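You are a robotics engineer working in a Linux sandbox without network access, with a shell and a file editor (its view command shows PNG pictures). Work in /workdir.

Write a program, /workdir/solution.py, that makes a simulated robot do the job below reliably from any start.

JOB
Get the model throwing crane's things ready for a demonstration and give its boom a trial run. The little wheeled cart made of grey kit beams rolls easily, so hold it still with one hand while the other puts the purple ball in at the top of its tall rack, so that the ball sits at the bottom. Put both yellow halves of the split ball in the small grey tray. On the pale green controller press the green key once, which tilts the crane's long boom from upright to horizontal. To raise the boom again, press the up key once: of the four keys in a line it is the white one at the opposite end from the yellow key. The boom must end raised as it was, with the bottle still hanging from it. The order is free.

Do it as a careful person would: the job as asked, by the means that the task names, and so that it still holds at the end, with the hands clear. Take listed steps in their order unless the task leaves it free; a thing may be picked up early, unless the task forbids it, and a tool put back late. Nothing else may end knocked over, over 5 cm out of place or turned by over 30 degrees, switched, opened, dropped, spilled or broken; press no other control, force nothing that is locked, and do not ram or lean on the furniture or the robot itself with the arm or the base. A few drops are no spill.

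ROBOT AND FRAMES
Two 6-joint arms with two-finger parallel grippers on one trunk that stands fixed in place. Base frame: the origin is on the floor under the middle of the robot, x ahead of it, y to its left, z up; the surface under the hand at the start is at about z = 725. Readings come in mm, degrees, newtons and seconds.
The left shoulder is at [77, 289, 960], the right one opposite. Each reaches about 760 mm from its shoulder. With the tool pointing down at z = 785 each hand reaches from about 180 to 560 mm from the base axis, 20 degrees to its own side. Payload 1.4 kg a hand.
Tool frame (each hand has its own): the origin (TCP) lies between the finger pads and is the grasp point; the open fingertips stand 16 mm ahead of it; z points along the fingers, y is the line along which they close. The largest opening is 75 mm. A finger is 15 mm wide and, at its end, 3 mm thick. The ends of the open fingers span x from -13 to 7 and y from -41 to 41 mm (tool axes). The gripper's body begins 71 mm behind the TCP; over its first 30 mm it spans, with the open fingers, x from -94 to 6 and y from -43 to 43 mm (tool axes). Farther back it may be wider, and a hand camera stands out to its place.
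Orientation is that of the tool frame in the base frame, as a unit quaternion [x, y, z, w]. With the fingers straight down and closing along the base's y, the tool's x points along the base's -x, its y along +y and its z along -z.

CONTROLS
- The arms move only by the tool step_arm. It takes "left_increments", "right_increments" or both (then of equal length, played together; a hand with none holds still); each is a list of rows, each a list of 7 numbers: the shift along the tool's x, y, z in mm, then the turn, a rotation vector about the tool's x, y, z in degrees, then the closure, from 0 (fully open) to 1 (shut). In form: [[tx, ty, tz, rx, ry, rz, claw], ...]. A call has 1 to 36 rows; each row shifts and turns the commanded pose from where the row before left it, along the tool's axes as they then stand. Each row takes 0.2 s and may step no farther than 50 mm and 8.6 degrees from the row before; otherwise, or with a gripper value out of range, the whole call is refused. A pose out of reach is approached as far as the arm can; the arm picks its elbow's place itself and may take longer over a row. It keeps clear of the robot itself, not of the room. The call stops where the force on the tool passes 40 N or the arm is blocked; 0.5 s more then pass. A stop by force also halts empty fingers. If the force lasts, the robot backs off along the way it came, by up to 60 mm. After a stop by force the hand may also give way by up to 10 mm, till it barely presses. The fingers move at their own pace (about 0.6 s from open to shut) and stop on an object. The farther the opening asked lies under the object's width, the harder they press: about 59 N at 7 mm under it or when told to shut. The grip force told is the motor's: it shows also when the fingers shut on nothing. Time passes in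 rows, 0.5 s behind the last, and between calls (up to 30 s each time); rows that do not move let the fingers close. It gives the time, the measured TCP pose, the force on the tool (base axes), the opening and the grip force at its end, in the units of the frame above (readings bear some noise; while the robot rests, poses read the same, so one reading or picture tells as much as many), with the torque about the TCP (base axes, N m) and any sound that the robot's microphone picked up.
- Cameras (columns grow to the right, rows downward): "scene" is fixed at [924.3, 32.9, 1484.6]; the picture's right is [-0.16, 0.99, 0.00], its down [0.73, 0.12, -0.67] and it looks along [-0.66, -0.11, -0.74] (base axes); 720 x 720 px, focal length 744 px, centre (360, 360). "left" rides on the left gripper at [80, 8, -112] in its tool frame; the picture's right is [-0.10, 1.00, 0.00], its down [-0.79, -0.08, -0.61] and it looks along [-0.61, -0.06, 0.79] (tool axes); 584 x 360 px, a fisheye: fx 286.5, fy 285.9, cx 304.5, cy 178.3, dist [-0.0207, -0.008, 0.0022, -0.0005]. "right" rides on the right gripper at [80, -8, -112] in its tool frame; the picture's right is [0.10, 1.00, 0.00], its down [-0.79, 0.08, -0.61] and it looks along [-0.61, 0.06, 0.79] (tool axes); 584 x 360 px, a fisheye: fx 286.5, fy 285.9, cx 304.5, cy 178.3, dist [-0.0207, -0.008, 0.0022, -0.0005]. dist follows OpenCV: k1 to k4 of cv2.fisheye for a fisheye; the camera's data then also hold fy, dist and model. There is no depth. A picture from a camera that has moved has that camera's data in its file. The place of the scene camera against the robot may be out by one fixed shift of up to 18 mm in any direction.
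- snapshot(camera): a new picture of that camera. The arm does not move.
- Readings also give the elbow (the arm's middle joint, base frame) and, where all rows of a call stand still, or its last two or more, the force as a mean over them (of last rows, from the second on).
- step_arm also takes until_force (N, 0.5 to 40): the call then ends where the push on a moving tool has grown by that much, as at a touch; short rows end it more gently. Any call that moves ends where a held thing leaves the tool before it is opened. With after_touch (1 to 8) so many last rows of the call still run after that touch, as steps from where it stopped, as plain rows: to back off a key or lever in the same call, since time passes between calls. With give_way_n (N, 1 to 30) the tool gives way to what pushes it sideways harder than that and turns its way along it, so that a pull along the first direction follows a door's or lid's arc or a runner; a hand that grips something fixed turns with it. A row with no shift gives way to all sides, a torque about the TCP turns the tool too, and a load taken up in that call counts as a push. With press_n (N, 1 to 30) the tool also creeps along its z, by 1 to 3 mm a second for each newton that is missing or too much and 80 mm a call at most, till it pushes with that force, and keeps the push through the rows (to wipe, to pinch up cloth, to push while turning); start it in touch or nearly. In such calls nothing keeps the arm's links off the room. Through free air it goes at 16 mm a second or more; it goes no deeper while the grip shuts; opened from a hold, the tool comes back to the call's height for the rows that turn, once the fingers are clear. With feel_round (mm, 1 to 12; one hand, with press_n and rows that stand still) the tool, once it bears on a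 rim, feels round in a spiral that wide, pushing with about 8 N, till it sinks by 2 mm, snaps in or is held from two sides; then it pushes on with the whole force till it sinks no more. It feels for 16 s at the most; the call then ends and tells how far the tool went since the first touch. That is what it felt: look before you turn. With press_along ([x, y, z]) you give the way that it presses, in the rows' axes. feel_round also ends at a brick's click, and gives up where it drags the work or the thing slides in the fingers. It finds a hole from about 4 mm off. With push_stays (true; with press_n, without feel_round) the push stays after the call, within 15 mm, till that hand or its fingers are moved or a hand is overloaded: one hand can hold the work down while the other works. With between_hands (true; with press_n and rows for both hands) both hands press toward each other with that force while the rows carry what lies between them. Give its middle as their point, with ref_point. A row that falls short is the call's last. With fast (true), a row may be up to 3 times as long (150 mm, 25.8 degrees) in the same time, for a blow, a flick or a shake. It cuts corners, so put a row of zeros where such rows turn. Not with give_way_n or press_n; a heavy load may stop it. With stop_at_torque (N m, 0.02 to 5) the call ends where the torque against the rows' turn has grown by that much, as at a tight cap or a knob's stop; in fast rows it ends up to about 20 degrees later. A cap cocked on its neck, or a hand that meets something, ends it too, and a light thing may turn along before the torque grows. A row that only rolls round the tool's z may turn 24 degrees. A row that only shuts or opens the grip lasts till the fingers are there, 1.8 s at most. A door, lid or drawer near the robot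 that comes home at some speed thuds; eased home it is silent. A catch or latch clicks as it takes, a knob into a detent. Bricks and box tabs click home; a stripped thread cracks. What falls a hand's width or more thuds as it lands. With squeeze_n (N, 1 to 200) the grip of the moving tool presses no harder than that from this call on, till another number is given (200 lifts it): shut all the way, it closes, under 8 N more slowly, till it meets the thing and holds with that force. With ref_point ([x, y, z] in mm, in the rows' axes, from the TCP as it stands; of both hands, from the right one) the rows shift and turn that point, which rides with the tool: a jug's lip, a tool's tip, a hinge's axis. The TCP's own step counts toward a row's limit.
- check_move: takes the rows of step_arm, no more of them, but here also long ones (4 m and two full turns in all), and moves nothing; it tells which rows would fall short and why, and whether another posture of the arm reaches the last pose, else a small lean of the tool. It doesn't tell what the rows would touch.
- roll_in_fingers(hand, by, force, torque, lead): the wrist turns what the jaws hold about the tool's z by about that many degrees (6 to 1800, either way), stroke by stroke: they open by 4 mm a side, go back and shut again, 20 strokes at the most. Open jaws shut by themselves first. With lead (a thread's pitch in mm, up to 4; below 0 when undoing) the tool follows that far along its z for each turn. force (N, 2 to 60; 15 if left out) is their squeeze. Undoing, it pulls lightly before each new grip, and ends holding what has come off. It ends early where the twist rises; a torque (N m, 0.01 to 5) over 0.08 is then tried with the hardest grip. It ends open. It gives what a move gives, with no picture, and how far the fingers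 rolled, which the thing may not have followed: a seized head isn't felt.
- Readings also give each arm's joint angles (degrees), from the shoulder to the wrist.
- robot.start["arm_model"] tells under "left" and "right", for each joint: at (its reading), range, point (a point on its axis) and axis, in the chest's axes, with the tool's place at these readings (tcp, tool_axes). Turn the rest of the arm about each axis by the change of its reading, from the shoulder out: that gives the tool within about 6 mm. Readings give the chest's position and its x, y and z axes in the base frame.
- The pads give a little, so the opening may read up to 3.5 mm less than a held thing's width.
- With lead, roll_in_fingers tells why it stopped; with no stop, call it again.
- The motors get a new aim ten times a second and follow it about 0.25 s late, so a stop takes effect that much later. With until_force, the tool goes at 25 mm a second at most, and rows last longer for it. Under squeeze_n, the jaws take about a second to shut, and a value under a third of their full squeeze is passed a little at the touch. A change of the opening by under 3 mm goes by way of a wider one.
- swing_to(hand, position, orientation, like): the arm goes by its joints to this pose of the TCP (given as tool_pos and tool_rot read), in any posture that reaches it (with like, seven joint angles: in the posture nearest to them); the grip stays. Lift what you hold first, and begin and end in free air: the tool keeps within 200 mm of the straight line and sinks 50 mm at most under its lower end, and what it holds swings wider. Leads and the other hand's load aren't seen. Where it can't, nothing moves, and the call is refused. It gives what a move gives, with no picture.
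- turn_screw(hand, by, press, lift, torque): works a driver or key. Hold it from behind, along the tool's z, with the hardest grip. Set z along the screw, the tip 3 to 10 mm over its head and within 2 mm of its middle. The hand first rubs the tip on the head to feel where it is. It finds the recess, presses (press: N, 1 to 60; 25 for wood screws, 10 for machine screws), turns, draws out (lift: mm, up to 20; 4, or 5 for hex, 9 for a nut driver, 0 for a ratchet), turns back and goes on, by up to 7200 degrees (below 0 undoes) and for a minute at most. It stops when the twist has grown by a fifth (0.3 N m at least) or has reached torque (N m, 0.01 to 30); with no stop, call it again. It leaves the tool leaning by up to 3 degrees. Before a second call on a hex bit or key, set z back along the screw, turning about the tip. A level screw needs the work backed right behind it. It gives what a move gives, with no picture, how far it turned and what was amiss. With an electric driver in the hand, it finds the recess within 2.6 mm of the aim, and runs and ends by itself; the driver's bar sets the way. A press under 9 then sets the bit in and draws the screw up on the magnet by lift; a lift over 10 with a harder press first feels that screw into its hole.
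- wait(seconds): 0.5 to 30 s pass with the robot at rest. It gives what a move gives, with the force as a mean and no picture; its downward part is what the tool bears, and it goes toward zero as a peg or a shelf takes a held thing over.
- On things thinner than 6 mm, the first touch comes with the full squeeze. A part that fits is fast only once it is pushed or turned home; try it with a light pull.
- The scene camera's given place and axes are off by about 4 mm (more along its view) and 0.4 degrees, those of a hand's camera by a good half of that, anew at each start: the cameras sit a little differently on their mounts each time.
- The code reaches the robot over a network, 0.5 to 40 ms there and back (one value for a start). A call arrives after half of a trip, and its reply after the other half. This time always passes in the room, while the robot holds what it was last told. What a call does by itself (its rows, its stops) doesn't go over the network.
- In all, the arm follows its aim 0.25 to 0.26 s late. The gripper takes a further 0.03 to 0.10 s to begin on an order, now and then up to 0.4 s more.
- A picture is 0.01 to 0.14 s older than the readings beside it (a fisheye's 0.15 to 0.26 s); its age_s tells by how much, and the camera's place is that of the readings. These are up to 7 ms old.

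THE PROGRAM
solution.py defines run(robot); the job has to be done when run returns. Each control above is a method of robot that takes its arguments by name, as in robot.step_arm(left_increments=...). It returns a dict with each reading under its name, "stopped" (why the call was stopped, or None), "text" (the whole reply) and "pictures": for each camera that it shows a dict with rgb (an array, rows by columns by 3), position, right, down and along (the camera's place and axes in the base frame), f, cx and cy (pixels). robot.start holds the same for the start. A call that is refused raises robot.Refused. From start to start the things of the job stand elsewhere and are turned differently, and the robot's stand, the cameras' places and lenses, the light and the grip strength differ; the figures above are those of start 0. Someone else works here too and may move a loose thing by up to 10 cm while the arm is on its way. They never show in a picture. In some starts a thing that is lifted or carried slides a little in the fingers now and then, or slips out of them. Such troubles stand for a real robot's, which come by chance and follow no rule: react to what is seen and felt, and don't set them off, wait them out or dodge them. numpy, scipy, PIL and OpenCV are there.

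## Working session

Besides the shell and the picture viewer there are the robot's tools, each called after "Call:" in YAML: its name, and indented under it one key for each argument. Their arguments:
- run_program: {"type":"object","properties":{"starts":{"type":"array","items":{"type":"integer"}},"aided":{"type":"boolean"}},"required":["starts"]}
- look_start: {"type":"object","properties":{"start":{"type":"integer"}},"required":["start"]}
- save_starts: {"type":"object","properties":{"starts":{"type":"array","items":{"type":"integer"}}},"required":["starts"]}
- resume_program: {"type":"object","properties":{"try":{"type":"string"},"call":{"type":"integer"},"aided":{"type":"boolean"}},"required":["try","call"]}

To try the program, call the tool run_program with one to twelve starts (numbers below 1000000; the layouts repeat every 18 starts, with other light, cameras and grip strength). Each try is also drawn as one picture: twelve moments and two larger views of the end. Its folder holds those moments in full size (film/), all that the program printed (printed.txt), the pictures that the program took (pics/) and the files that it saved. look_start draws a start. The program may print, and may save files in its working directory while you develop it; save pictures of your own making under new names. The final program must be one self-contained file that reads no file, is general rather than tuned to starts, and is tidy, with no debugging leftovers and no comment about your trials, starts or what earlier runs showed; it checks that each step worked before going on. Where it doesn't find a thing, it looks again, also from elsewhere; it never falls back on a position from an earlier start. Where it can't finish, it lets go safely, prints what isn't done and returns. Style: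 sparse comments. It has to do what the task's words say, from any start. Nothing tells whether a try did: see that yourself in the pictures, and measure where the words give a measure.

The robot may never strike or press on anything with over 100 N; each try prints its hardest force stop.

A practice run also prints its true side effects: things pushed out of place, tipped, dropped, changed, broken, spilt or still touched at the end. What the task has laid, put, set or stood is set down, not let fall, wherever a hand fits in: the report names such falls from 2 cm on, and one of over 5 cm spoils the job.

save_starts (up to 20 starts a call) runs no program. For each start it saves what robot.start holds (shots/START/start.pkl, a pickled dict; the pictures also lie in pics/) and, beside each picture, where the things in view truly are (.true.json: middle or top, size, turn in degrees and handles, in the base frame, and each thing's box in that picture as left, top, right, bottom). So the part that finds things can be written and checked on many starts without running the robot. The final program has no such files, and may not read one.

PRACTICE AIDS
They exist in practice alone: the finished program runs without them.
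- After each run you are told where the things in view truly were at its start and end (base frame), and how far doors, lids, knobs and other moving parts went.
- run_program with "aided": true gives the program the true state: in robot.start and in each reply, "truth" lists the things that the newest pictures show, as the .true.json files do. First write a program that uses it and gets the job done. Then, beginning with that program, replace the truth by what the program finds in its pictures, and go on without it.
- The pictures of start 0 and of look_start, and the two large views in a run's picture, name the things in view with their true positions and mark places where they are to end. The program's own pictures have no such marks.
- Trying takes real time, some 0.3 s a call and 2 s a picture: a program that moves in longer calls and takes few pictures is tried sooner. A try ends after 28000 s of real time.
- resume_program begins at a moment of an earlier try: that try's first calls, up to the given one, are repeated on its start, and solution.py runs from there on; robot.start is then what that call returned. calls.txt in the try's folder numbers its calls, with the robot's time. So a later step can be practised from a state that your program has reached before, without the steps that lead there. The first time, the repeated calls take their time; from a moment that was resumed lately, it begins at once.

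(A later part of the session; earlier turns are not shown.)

View /workdir/dev/a.png

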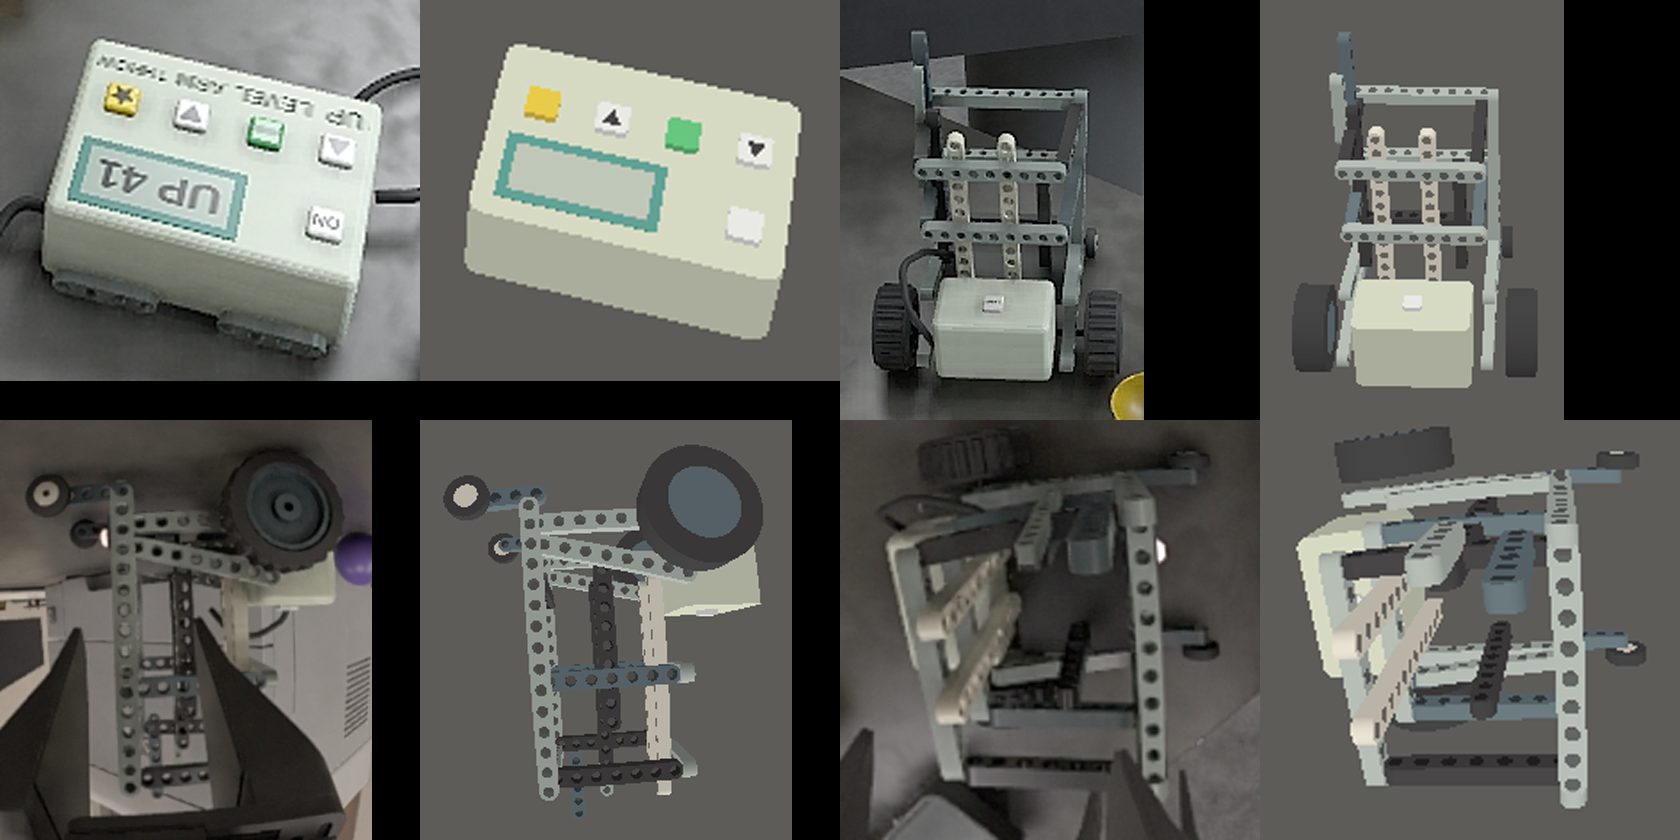

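```bash
cd /workdir; ls dev dev/src; cat dev/src/a_geom.py dev/src/b_vision.py
```

```text
dev:
__pycache__
a.png
b.png
build.sh
common.py
core.py
e1.py
e2.py
fake.py
harness.py
kin.py
m0.png
m1.png
m2.png
mk.sh
mleft.png
mright.png
src
t1.py
t2.py
t3.py
use.sh
x1.py
xlib.py

dev/src:
a_geom.py
b_vision.py
b_zmodels.py
c_arm.py
d_cell.py
e_opts.py
"""Loads the ball cart, clears the split ball into the tray and gives the crane's boom a trial run.

Lengths are in mm and angles in degrees. The scene camera gives the rough layout; every grasp and
key press is then aimed with the hand's own camera, since the arm's readings are a few degrees off.
"""
import itertools

import cv2
import numpy as np
from scipy import ndimage
from scipy.optimize import least_squares
from scipy.spatial.transform import Rotation

TABLE = 725.0
RADIUS = 26.0
UP = np.array([0.0, 0.0, 1.0])


class Trouble(Exception):
    """A step did not work."""


# ---------------------------------------------------------------- geometry

def unit(v):
    v = np.asarray(v, float)
    return v / np.linalg.norm(v, axis=-1, keepdims=True)


def turn(rotvec):
    return Rotation.from_rotvec(rotvec, degrees=True).as_matrix()


def rotvec(matrix):
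    return Rotation.from_matrix(matrix).as_rotvec(degrees=True)


def bearing(v):
    return float(np.degrees(np.arctan2(v[1], v[0])))


def wrap(angle, period=360.0):
    return (angle + period / 2) % period - period / 2


def aim(heading, tilt, roll):
    """Tool axes: fingers down, tilted towards the heading, then rolled about themselves."""
    return turn([0, 0, heading]) @ turn([0, -tilt, 0]) @ np.diag([-1.0, 1, -1]) @ turn([0, 0, roll])


class Pose:
    def __init__(self, p, R=None):
        self.p = np.array(p, float)
        self.R = np.eye(3) if R is None else np.array(R, float)

    @classmethod
    def flat(cls, x, y, yaw):
        return cls([x, y, TABLE], turn([0, 0, yaw]))

    @property
    def yaw(self):
        return bearing(self.R[:, 0])

    def __call__(self, points):
        return np.asarray(points, float) @ self.R.T + self.p

    def __matmul__(self, other):
        return Pose(self(other.p), self.R @ other.R)

    def inverse(self):
        return Pose(-self.p @ self.R, self.R.T)

    def shifted(self, by):
        return Pose(self.p + by, self.R)


class Box:
    """An obstacle: a box in a frame, grown by a margin."""

    def __init__(self, frame, low, high, margin=0.0):
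        low, high = np.array(low, float), np.array(high, float)
        self.pose = frame @ Pose((low + high) / 2)
        self.half = (high - low) / 2
        self.margin = margin

    @classmethod
    def rod(cls, a, b, radius):
        along = np.asarray(b, float) - a
        frame = Pose(a, Rotation.align_vectors([along + 1e-9], [UP])[0].as_matrix())
        return cls(frame, (0, 0, 0), (0, 0, np.linalg.norm(along)), radius)

    def distance(self, points):
        d = np.abs((points - self.pose.p) @ self.pose.R) - self.half
        outside = np.maximum(d, 0)
        inside = np.minimum(np.maximum(np.maximum(d[..., 0], d[..., 1]), d[..., 2]), 0)
        return np.sqrt(np.einsum("...i,...i->...", outside, outside)) + inside - self.margin


# ---------------------------------------------------------------- seeing

X, Y, Z = np.eye(3)
BENCH_COLOUR = (62, 60, 56)


class View:
    """A picture and its camera."""

    def __init__(self, picture):
        self.rgb = picture["rgb"]
        axes = np.array([picture["right"], picture["down"], picture["along"]]).T
        self.pose = Pose(picture["position"], Rotation.from_matrix(axes).as_matrix())
        self.focal = np.array([picture["f"], picture.get("fy", picture["f"])])
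        self.centre = np.array([picture["cx"], picture["cy"]]) - 0.5
        self.dist = picture.get("dist")
        self.free = np.ones(self.rgb.shape[:2], np.uint8)

    def _stretch(self, angle):
        return np.polyval([*self.dist[::-1], 1], angle ** 2)

    def project(self, points):
        v = (np.asarray(points, float) - self.pose.p) @ self.pose.R
        if self.dist is None:
            return self.centre + self.focal * v[..., :2] / np.maximum(v[..., 2:], 1)
        off = np.linalg.norm(v[..., :2], axis=-1, keepdims=True) + 1e-9
        angle = np.minimum(np.arctan2(off, v[..., 2:]), 1.7)
        return self.centre + self.focal * v[..., :2] / off * angle * self._stretch(angle)

    def rays(self, pixels):
        v = (np.asarray(pixels, float) - self.centre) / self.focal
        off = np.linalg.norm(v, axis=-1, keepdims=True) + 1e-9
        angle = np.arctan(off) if self.dist is None else off / self._stretch(off / self._stretch(off / self._stretch(off)))
        return np.concatenate([v / off * np.sin(angle), np.cos(angle)], -1) @ self.pose.R.T

    def at_height(self, pixels, z):
        rays = self.rays(pixels)
        return self.pose.p + rays * (z - self.pose.p[2]) / rays[..., 2:]

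    def sample(self, image, points):
        return lookup(image, self.project(points))

    def hide(self, points):
        """Marks what lies behind a convex body as not to be used."""
        cv2.fillConvexPoly(self.free, cv2.convexHull(self.project(points).round().astype(np.int32)), 0)


def lookup(image, pixels):
    flat = np.asarray(pixels, np.float32).reshape(-1, 2)
    padded = np.zeros((-(-len(flat) // 256) * 256, 2), np.float32)
    padded[:len(flat)] = flat
    values = cv2.remap(image, padded.reshape(-1, 256, 2), None, cv2.INTER_LINEAR)
    return values.reshape(-1, *image.shape[2:])[:len(flat)].reshape(pixels.shape[:-1] + image.shape[2:])


def blur(image, sigma):
    return cv2.GaussianBlur(image, (0, 0), sigma).reshape(image.shape)


def contrast(rgb, free, sigma):
    """Local contrast at one scale, which light and colour cast hardly change."""
    weight = free.astype(np.float32)[..., None]
    logs = np.log(rgb.astype(np.float32) + 25) * weight
    band = blur(logs, sigma) / (blur(weight, sigma) + 1e-4) - blur(logs, 2.5 * sigma) / (blur(weight, 2.5 * sigma) + 1e-4)
    power = blur((band ** 2).mean(2, keepdims=True) * weight, 4 * sigma) / (blur(weight, 4 * sigma) + 1e-4)
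    return band / np.sqrt(power + 0.03 ** 2) * weight


class Part:
    """A rounded rectangle with a thickness; paint may colour its two flat faces."""

    def __init__(self, colour, centre, size, corner, along=X, face=Z, paint=None):
        self.colour, self.half, self.corner, self.paint = np.array(colour, float), np.array(size) / 2, corner, paint
        self.pose = Pose(centre, np.array([along, np.cross(face, along), face]).T)

    def meet(self, eye, rays):
        """Distances, normals and colours where rays from the eye enter the part."""
        o, d = (eye - self.pose.p) @ self.pose.R, rays @ self.pose.R + 1e-9
        middle, reach = -o / d, self.half / np.abs(d)
        near, far = middle - reach, middle + reach
        core, flat = self.half[:2] - self.corner + 1e-3, d[:, :2]
        square = (flat ** 2).sum(1)
        ends = []
        for t, sign in ((near[:, :2].max(1), -1), (far[:, :2].min(1), 1)):
            at = o[:2] + flat * t[:, None]
            rel = o[:2] - np.sign(at) * core
            b = (rel * flat).sum(1)
            root = np.sqrt(np.maximum(0, b ** 2 - square * ((rel ** 2).sum(1) - self.corner ** 2)))
            ends.append(np.where((np.abs(at) > core).all(1), (sign * root - b) / square, t))
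        t = np.maximum(ends[0], near[:, 2])
        hit = np.flatnonzero((t > 0) & (t < np.minimum(ends[1], far[:, 2]) - 1e-3))
        t, d, on_face = t[hit], d[hit], (near[:, 2] > ends[0])[hit]
        at = o + d * t[:, None]
        side = np.c_[at[:, :2] - np.clip(at[:, :2], -core, core), np.full(len(t), 1e-6)]
        normal = unit(np.where(on_face[:, None], -np.sign(d[:, 2:]) * Z, side))
        colour = np.tile(self.colour, (len(t), 1))
        if self.paint:
            colour[on_face] = self.paint(self, at[on_face], d[on_face])
        return hit, t, normal @ self.pose.R.T, colour


def holes(part, at, direction):
    offset = np.c_[wrap(at[:, 0] + part.half[0] - part.corner, 10), at[:, 1]]
    through = offset + direction[:, :2] * 2 * part.half[2] / np.abs(direction[:, 2:])
    inside = np.linalg.norm(offset, axis=1, keepdims=True) < 2.7
    clear = np.linalg.norm(through, axis=1, keepdims=True) < 2.4
    return np.where(inside, np.where(clear, BENCH_COLOUR, part.colour * 0.42), part.colour)


def beam(colour, a, b, face):
    a, b = np.array(a, float), np.array(b, float)
    return Part(colour, (a + b) / 2, (np.linalg.norm(b - a) + 9.4, 9.4, 7.2), 4.7, unit(b - a), face, holes)


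class Model:
    """The look of a thing, in a frame that stands on the bench."""

    def __init__(self, parts):
        self.parts = parts
        signs = np.array(list(itertools.product((-1, 1), repeat=3)))
        self.corners = np.vstack([part.pose(signs * part.half) for part in parts])
        self.middle = self.corners.mean(0)

    def render(self, pose, eye, rays):
        """Colours along the rays, which rays meet the thing, and the point of it that each shows or passes."""
        shape = rays.shape[:2]
        eye, rays = pose.inverse()(eye), rays.reshape(-1, 3) @ pose.R
        depth, image = np.full(len(rays), np.inf), np.tile(np.float32(BENCH_COLOUR), (len(rays), 1))
        for part in self.parts:
            towards = part.pose.p - eye
            cone = np.sqrt(max(0, 1 - (part.half @ part.half) / (towards @ towards)))
            near = np.flatnonzero(rays @ unit(towards) > cone - (cone == 0))
            hit, t, normal, colour = part.meet(eye, rays[near])
            front = t < depth[near[hit]]
            index = near[hit[front]]
            depth[index] = t[front]
            image[index] = colour[front] * (0.72 + 0.28 * normal[front, 2:])
        mask = np.isfinite(depth).reshape(shape)
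        gap, nearest = ndimage.distance_transform_edt(~mask, return_indices=True)
        depth = np.where(mask.any(), depth.reshape(shape)[tuple(nearest)], 1.0)
        return image.reshape(*shape, 3), gap if mask.any() else gap + 1e3, eye + rays.reshape(*shape, 3) * depth[..., None]

    def expect(self, view, pose, sigma):
        """Points of the thing that the view should show, with their contrast."""
        step = 2 if sigma > 1.9 else 1
        box, pad = view.project(pose(self.corners)), 5 * sigma
        low = np.maximum(box.min(0) - pad, 0).astype(int)
        high = np.minimum(box.max(0) + pad, view.free.shape[::-1]).astype(int)
        if (high - low).min() < 12:
            return np.zeros((0, 3)), np.zeros((0, 3))
        pixels = np.stack(np.meshgrid(np.arange(low[0], high[0], step), np.arange(low[1], high[1], step)), -1)
        image, gap, points = self.render(pose, view.pose.p, view.rays(pixels))
        free = view.free[pixels[..., 1], pixels[..., 0]]
        wanted = contrast(image, free, sigma / step)
        use = (gap <= 1.5 * sigma / step + 1) & (free > 0)
        thin = max(1, int(use.sum()) // 9000)
        return points[use][::thin], wanted[use][::thin]

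    def fit(self, view, guess, sigmas, slack=(20, 20, 20, 4, 4, 4), start=None):
        """Refines a pose, coarse to fine; slack is how far it may be off. Returns it with its match, 0 to 1."""
        pose, match, slack = start or guess, 0.0, np.array(slack, float)
        for sigma in sigmas:
            points, wanted = self.expect(view, pose, sigma)
            if len(points) < 200:
                return pose, 0.0
            seen = contrast(view.rgb, view.free, sigma)
            slope_y, slope_x = np.gradient(seen, axis=(0, 1))
            for _ in range(7):
                pivot, room = pose(self.middle), pose(points)
                pixels = view.project(room)
                moves = [room + 0.1 * a for a in (X, Y, Z)] + [room + np.cross(np.radians(0.1) * a, room - pivot) for a in (X, Y, Z)]
                flow = np.stack([view.project(m) - pixels for m in moves], -1) * 10
                J = lookup(slope_x, pixels)[..., None] * flow[:, None, 0] + lookup(slope_y, pixels)[..., None] * flow[:, None, 1]
                found = lookup(seen, pixels)
                match = float((found * wanted).sum() / np.sqrt((found ** 2).sum() * (wanted ** 2).sum() + 1e-9))
                error = wanted * max(match, 0.6) - found
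                weight = 40 / len(points) / (1 + (error ** 2).mean(1, keepdims=True))
                JW = (J * weight[..., None]).reshape(-1, 6).T
                drift = np.r_[pivot - guess(self.middle), rotvec(pose.R @ guess.R.T)]
                step = 1.5 * np.linalg.solve(JW @ J.reshape(-1, 6) + np.diag(0.2 / slack ** 2),
                                             JW @ error.ravel() - 0.2 * drift / slack ** 2)
                spin = turn(step[3:])
                pose = Pose(pivot + step[:3] + spin @ (pose.p - pivot), spin @ pose.R)
        return pose, match

    def track(self, view, guess, reach=48):
        """Finds the thing near where it is expected in a hand camera's picture."""
        points, wanted = self.expect(view, guess, 2.5)
        if len(points) < 200:
            return guess, 0.0
        stamp = np.zeros((*view.free.shape, 3), np.float32)
        u, v = np.clip(view.project(guess(points)).round().astype(int), 0, np.array(view.free.shape[::-1]) - 1).T
        stamp[v, u] = wanted
        seen = np.pad(contrast(view.rgb, view.free, 2.5), ((reach, reach), (reach, reach), (0, 0)))
        scores = cv2.matchTemplate(seen, stamp, cv2.TM_CCORR)
        middle = np.array([u.mean(), v.mean()])
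        fits = []
        for row, column in peaks(scores, 3, 9):
            swing = Rotation.align_vectors([view.rays(middle + [column - reach, row - reach])], [view.rays(middle)])[0]
            start = Pose(view.pose.p + swing.apply(guess.p - view.pose.p), swing.as_matrix() @ guess.R)
            fits.append(self.fit(view, guess, (4, 2.5), start=start))
        return self.fit(view, guess, (2, 1.3, 1.3), start=max(fits, key=lambda f: f[1])[0])

    def search(self, view, turns, tries=5):
        """Finds the thing anywhere on the bench in the scene camera's picture."""
        height, cell, side = TABLE + self.middle[2], 2.5, 64
        grid = np.stack(np.meshgrid(np.arange(20, 950, cell), np.arange(-560, 560, cell), [height]), -1)[:, :, 0]
        seen = contrast(view.sample(view.rgb, grid), view.sample(view.free, grid), 1.3)
        power = (seen ** 2).sum(2)
        patch = (grid[:2 * side + 1, :2 * side + 1] - grid[side, side])
        spot = view.at_height(view.centre + [0, 90], height)
        scores = []
        for yaw in turns:
            pose = Pose(spot - turn([0, 0, yaw]) @ self.middle, turn([0, 0, yaw]))
            image, gap, _ = self.render(pose, view.pose.p, unit(spot + patch - view.pose.p))
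            use = (gap < 3).astype(np.float32)
            stamp = contrast(image, np.ones_like(use), 1.3) * use[..., None]
            energy = cv2.matchTemplate(power, use, cv2.TM_CCORR) + 0.3 * use.sum()
            scores.append(cv2.matchTemplate(seen, stamp, cv2.TM_CCORR) / np.sqrt(energy * (stamp ** 2).sum()))
        fits, slack = [], (40, 40, 8, 0.4, 0.4, 15)
        for k, row, column in peaks(np.array(scores), tries, (3, 9, 9)):
            R = turn([0, 0, turns[k]])
            fits.append(self.fit(view, Pose(grid[row + side, column + side] - R @ self.middle, R), (4, 2.5, 2), slack))
        return self.fit(view, max(fits, key=lambda f: f[1])[0], (1.3, 1.0), slack)


def peaks(scores, count, apart):
    found = np.argwhere(scores == ndimage.maximum_filter(scores, apart))
    return found[np.argsort(-scores[tuple(found.T)])[:count]]
```

```bash
cd /workdir; cat dev/src/b_zmodels.py dev/src/c_arm.py
```

```text
GREY, BLUE, BLACK, IVORY, PALE = (158, 168, 158), (74, 90, 96), (42, 41, 41), (225, 217, 195), (200, 205, 175)
WHITE, GREEN, YELLOW, TEAL, STEEL = (225, 225, 220), (70, 180, 95), (225, 185, 45), (65, 135, 120), (105, 105, 105)


def hub(colour, radius):
    def paint(part, at, direction):
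        return np.where(np.linalg.norm(at[:, :2], axis=1, keepdims=True) < radius, colour, part.colour)
    return paint


def wheel(x, y, diameter, width, colour, radius):
    return Part(BLACK, (x, y, diameter / 2), (diameter, diameter, width), diameter / 2, Y, X, hub(colour, radius))


def arrow(way):
    def paint(part, at, direction):
        ahead = way * at[:, 1:2]
        return np.where((ahead > -3) & (2 * np.abs(at[:, :1]) < 3.5 - ahead), BLACK, part.colour)
    return paint


def well(part, at, direction):
    """The inside of the tray, as seen through its top."""
    core = part.half[:2] - part.corner
    rim = np.linalg.norm(np.maximum(np.abs(at[:, :2]) - core, 0), axis=1, keepdims=True) > part.corner - 3
    floor = at[:, :2] + direction[:, :2] * 32 / np.abs(direction[:, 2:])
    wall = np.linalg.norm(np.maximum(np.abs(floor) - core + 5, 0), axis=1, keepdims=True) > part.corner - 4
    return part.colour * np.where(rim, 1, np.where(wall, 0.68, 0.8))


CART_BEAMS = [
    (GREY, (33.5, 37.5, 153), (-46.5, 37.5, 153), Y), (GREY, (33.5, 37.5, 104), (-46.5, 37.5, 104), Y),
    (IVORY, (13.5, 30.5, 173), (13.5, 30.5, 53), Y), (IVORY, (-16.5, 30.5, 173), (-16.5, 30.5, 53), Y),
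    (BLACK, (-45, 30, 153), (-45, -30, 153), X), (BLUE, (-45, 30, 104), (-45, -30, 104), X),
    (BLACK, (33, 30, 153), (33, -30, 153), X), (BLUE, (33, 30, 104), (33, -30, 104), X),
    (GREY, (-52, -34, 157), (-52, -34, 17), X), (GREY, (39, -34, 157), (39, -34, 17), X),
    (GREY, (-46.5, -34, 157), (33.5, -34, 157), Z), (GREY, (-46.5, -34, 108), (33.5, -34, 108), Z),
    (GREY, (-52, 40, 55), (-52, -28, 38), X), (GREY, (39, 40, 55), (39, -28, 38), X),
    (GREY, (-52, 70, 27), (-52, -30, 27), X), (GREY, (39, 70, 27), (39, -30, 27), X),
    (BLUE, (-52, -30, 11), (-52, -60, 11), X), (BLUE, (39, -30, 11), (39, -60, 11), X),
    (BLACK, (-32, 0, 128), (-32, 0, 48), X), (BLACK, (31, 0, 168), (31, 0, 48), X),
    (BLUE, (36, -21, 206), (36, -21, 156), X), (GREY, (39, 0, 190), (39, 0, 150), X),
    (BLACK, (32, -33, 56), (-38, -33, 56), Z)]
CART = Model([beam(*b) for b in CART_BEAMS] + [
    Part(PALE, (-6.5, 64, 45), (72, 44, 50), 5), Part(WHITE, (-6.5, 64.4, 71), (11, 11, 4), 1.5),
    wheel(-73, 44, 56, 20, BLUE, 17), wheel(60, 44, 56, 20, BLUE, 17),
    wheel(-60, -63.3, 22, 7, IVORY, 6), wheel(47, -63.3, 22, 7, IVORY, 6)])

UP_KEY, GREEN_KEY = np.array([-40.2, -12, 47]), np.array([-14.4, -12, 47])
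CONTROLLER = Model([
    Part(PALE, (0, 0, 25), (110, 76, 38), 6),
    Part(TEAL, (18, 16, 44), (58, 28, 0.6), 0.5), Part((170, 180, 160), (18, 16, 44), (50, 20, 1), 0.5),
    Part(WHITE, UP_KEY - 2 * Z, (12, 12, 4), 1.5, paint=arrow(1)), Part(GREEN, GREEN_KEY - 2 * Z, (12, 12, 4), 1.5),
    Part(WHITE, (11.4, -12, 45), (12, 12, 4), 1.5, paint=arrow(-1)), Part(YELLOW, (37.2, -12, 45), (12, 12, 4), 1.5),
    Part(WHITE, (-40.2, 20, 45), (12, 12, 4), 1.5)])
TRAY = Model([Part(STEEL, (0, 0, 33), (140, 85, 4), 12, paint=well), Part((70, 70, 70), (0, 0, 16), (132, 77, 30), 10)])


# ---------------------------------------------------------------- arms

JOINTS = [0, 1, 3, 4, 5, 6]
FINGERTIP = np.array([0.0, 0.0, 16.0])
# Spheres (x, y, z, radius) in the tool frame; a finger's y counts from its pad.
FINGER = np.array([(-3, 1, 11, 5), (3, 1, 11, 5), (2, 2, -2, 5), (-13, 2, 0, 5), (1, 4, -16, 7), (-24, 4, -14, 7),
                   (-2, 8, -36, 10), (-38, 7, -31, 9), (-54, 10, -48, 11), (-6, 13, -62, 14), (-38, 13, -62, 14),
                   (-66, 13, -64, 13), (-85, 12, -69, 12)], float)
PALM = np.array([(x, y, -85, 18) for x in (-10, -43, -76) for y in (-34, 0, 34)]
                + [(-43, 0, z, 32) for z in (-115, -145, -175)]
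                + [(x, 0, -123, 11) for x in (5, 30, 55)] + [(84, 0, -123, 22)], float)


class Kinematics:
    """One arm's chain, for whole batches of postures."""

    def __init__(self, start, side):
        model = start["arm_model"][side]
        chest = Pose(start["chest position"], np.array(start["chest axes"]).T)
        self.rest = np.array(model["at"])[JOINTS]
        self.limits = np.array(model["range"])[JOINTS]
        self.points = chest(np.array(model["point"])[JOINTS])
        self.axes = unit(np.array(model["axis"])[JOINTS] @ chest.R.T)
        self.tool = chest @ Pose(model["tcp"], Rotation.from_matrix(np.array(model["tool_axes"]).T).as_matrix())
        _, shoulder, elbow, wrist, motor, _ = self.points
        centre = self.tool([-43, 0, -167])
        self.links = [(1, np.linspace(shoulder, elbow, 4)[1:], 42), (2, np.linspace(elbow, wrist, 7)[1:], 40),
                      (3, np.linspace(wrist, centre, 3)[1:2], 38),
                      (3, centre + np.outer([36, 64], unit(motor - centre)), 36)]

    def chain(self, q):
        R, t, frames = np.tile(np.eye(3), (len(q), 1, 1)), np.zeros((len(q), 3)), []
        for i in range(6):
            step = turn(np.outer(q[:, i] - self.rest[i], self.axes[i]))
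            t = t + np.einsum("nij,nj->ni", R, self.points[i] - step @ self.points[i])
            R = R @ step
            frames.append((R, t))
        return frames, R @ self.tool.p + t, R @ self.tool.R

    def solve(self, p, R, seed):
        """Postures for tool poses, and how far (degrees) each is from a joint's end; -1 if out of reach."""
        q = np.array(np.broadcast_to(seed, (len(p), 6)), float)
        for _ in range(25):
            frames, at, axes = self.chain(q)
            error = np.hstack([p - at, 200 * np.radians(rotvec(R @ axes.transpose(0, 2, 1)))])
            spins = np.stack([F @ a for (F, _), a in zip(frames, self.axes)], 1)
            pivots = np.stack([F @ c + t for (F, t), c in zip(frames, self.points)], 1)
            J = np.concatenate([np.cross(spins, at[:, None] - pivots), 200 * spins], 2)
            step = np.degrees(np.linalg.solve(J @ J.transpose(0, 2, 1) + 25 * np.eye(6), J @ error[..., None]))[..., 0]
            q = np.clip(q + step / np.maximum(1, np.abs(step).max(1, keepdims=True) / 20), *self.limits.T)
        return q, np.where(np.linalg.norm(error, axis=1) < 1, self.slack(q), -1)

    def slack(self, q):
        room = np.minimum(q - self.limits[:, 0], self.limits[:, 1] - q)
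        return (room - [0, 0, 15, 0, 8, 0]).min(-1)

    def spheres(self, q, opening, load=None):
        frames, p, R = self.chain(q)
        hand = [PALM] + [(FINGER + [0, opening / 2, 0, 0]) * [1, side, 1, 1] for side in (-1, 1)]
        hand = np.vstack(hand if load is None else hand + [np.r_[load, RADIUS]])
        centres, radii = [hand[:, :3] @ R.transpose(0, 2, 1) + p[:, None]], [hand[:, 3]]
        for link, points, radius in self.links:
            F, t = frames[link]
            centres.append(points @ F.transpose(0, 2, 1) + t[:, None])
            radii.append(np.full(len(points), radius))
        return np.concatenate(centres, 1), np.concatenate(radii)


class Arm:
    def __init__(self, cell, side):
        self.cell, self.side = cell, side
        self.kin = Kinematics(cell.robot.start, side)
        self.command = self.pose
        self.claw = 0.0
        self.load = None

    def read(self, name):
        return self.cell.readings[f"{self.side}_{name}"]

    @property
    def pose(self):
        return Pose(self.read("tool_pos"), Rotation.from_quat(self.read("tool_rot")).as_matrix())

    @property
    def joints(self):
        return np.array(self.read("joint angles"))[JOINTS]

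    @property
    def opening(self):
        return self.read("gripper_width")

    def heading_to(self, point):
        return bearing(point - self.kin.points[0])

    def outline(self):
        """The arm as obstacles for the other one."""
        frames, p, R = self.kin.chain(self.joints[None])
        tool = Pose(p[0], R[0])
        elbow, wrist, motor = (frames[i][0][0] @ self.kin.points[i] + frames[i][1][0] for i in (2, 3, 4))
        y = self.opening / 2
        return [Box.rod(self.kin.points[0], elbow, 50), Box.rod(elbow, wrist, 50),
                Box.rod(wrist, tool([-43, 0, -110]), 45), Box.rod(motor, motor, 62),
                Box(tool, (-94, -y - 27, -100), (7, y + 27, -50), 5), Box(tool, (-65, -y - 15, -50), (7, y + 15, -15), 5),
                Box(tool, (-35, -y - 5, -15), (7, y + 5, 16), 5), Box.rod(tool([0, 0, -123]), tool([84, 0, -123]), 25)]

    def clearance(self, q, obstacles, opening=None):
        centres, radii = self.kin.spheres(q, self.opening if opening is None else opening, self.load)
        return np.stack([(box.distance(centres) - radii).min(1) for box in obstacles], 1)

    def choose(self, options, obstacles, opening=None, wanted=25.0):
        """The best of several (cost, [poses]) by reach and room; returns its poses and their postures."""
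        poses = [pose for _, sequence in options for pose in sequence]
        q, slack = self.kin.solve(np.array([a.p for a in poses]), np.array([a.R for a in poses]), self.kin.rest)
        room = self.clearance(q, obstacles, opening)
        cost = (np.maximum(0, 1 - room / wanted) ** 2).sum(1) * 6 + np.maximum(0, -room).sum(1)
        cost += 4 * np.maximum(0, 1 - slack / 18) ** 2 + 1e3 * (slack < 3)
        cost = cost.reshape(len(options), -1).max(1) + [c for c, _ in options]
        best = int(np.argmin(cost))
        if cost[best] > 25:
            raise Trouble("no clear posture reaches it")
        return options[best][1], q.reshape(len(options), -1, 6)[best]

    def route(self, goal, obstacles, wanted=35.0):
        """A short joint path to a posture that keeps its distance from the obstacles."""
        start = self.joints
        s = np.linspace(0, 1, 25)[:, None]
        straight = start + s * (goal - start)
        bends = np.hstack([np.sin(np.pi * s), np.sin(2 * np.pi * s)])
        ends = np.minimum(self.clearance(straight[[0, -1]], obstacles), wanted)
        fade = np.minimum(1, 5 * s)
        needed = np.minimum(ends[0] + (wanted - ends[0]) * fade, ends[1] + (wanted - ends[1]) * fade[::-1])

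        def rate(shapes):
            paths = straight + bends @ shapes
            room = self.clearance(paths.reshape(-1, 6), obstacles).reshape(len(paths), len(s), -1)
            cost = (np.maximum(0, needed - room) ** 2).sum((1, 2)) * 0.2
            cost += (np.maximum(0, 5 - self.kin.slack(paths[:, 1:-1])) ** 2).sum(1) * 5
            cost += np.linalg.norm(np.diff(paths, axis=1) * [2, 2, 1.5, 1, 1, 0.5], axis=2).sum(1)
            return cost, paths, (room - np.minimum(ends.min(0), 4)).min((1, 2)), (needed - room).max((1, 2))

        random = np.random.default_rng(0)
        best, spread = np.zeros((2, 6)), np.array([[14, 18, 18, 22, 22, 25], [7, 9, 9, 11, 11, 12.0]])
        _, paths, safe, short = rate(best[None])
        pick = 0
        for _ in range(0 if short[0] < 4 else 9):
            shapes = np.concatenate([best[None], best + spread * random.standard_normal((70, 2, 6))])
            cost, paths, safe, short = rate(shapes)
            pick = int(np.argmin(cost))
            best, spread = shapes[pick], spread * 0.72
        if safe[pick] < -6:
            raise Trouble("no clear way there")
        return paths[pick]

    def play(self, poses, stride=28.0, **options):
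        """Commands the tool through the poses; returns why it stopped early, if it did."""
        rows, at = [], self.command
        for pose in poses:
            shift, spin = pose.p - at.p, rotvec(at.R.T @ pose.R)
            n = int(max(1, np.ceil(np.linalg.norm(shift) / stride), np.ceil(np.linalg.norm(spin) / 7)))
            for _ in range(n):
                rows.append([*map(float, shift / n @ at.R), *map(float, spin / n), self.claw])
                at = Pose(at.p + shift / n, at.R @ turn(spin / n))
        for i in range(0, len(rows), 36):
            stopped = self.cell.step(**{f"{self.side}_increments": rows[i:i + 36]}, **options)
            if stopped:
                self.command = self.pose
                return stopped
        self.command = at
        return None

    def move(self, goal, stride=15.0, within=None):
        """Goes straight to a pose; given a tolerance, takes out the sag of the soft joints too."""
        self.check(self.play([goal], stride))
        for _ in range(3 if within else 0):
            miss = goal.p - self.pose.p
            if np.linalg.norm(miss) < within or np.linalg.norm(self.command.p + miss - goal.p) > 20:
                break
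            self.check(self.play([self.command.shifted(miss)], stride))

    def travel(self, posture, obstacles):
        path = self.route(posture, obstacles)
        _, p, R = self.kin.chain(path)
        pace = np.maximum(np.linalg.norm(np.diff(p, axis=0), axis=1) / 26,
                          np.linalg.norm(rotvec(R[:-1].transpose(0, 2, 1) @ R[1:]), axis=1) / 6.5)
        pace = np.r_[0, np.cumsum(pace + 1e-6)]
        n = int(np.ceil(pace[-1])) + 2
        marks = np.r_[0.4, np.arange(1, n - 1), n - 1.4, n - 1] / (n - 1) * pace[-1]
        _, p, R = self.kin.chain(np.stack([np.interp(marks, pace, joint) for joint in path.T], 1))
        self.check(self.play([Pose(a, b) for a, b in zip(p, R)], stride=40))

    def grip(self, opening, squeeze=None):
        self.claw = float(np.clip(1 - opening / 75, 0, 1))
        self.play([self.command] * 3, **({} if squeeze is None else {"squeeze_n": squeeze}))

    def check(self, stopped):
        if stopped:
            raise Trouble(f"the {self.side} arm was stopped: {stopped}")
```

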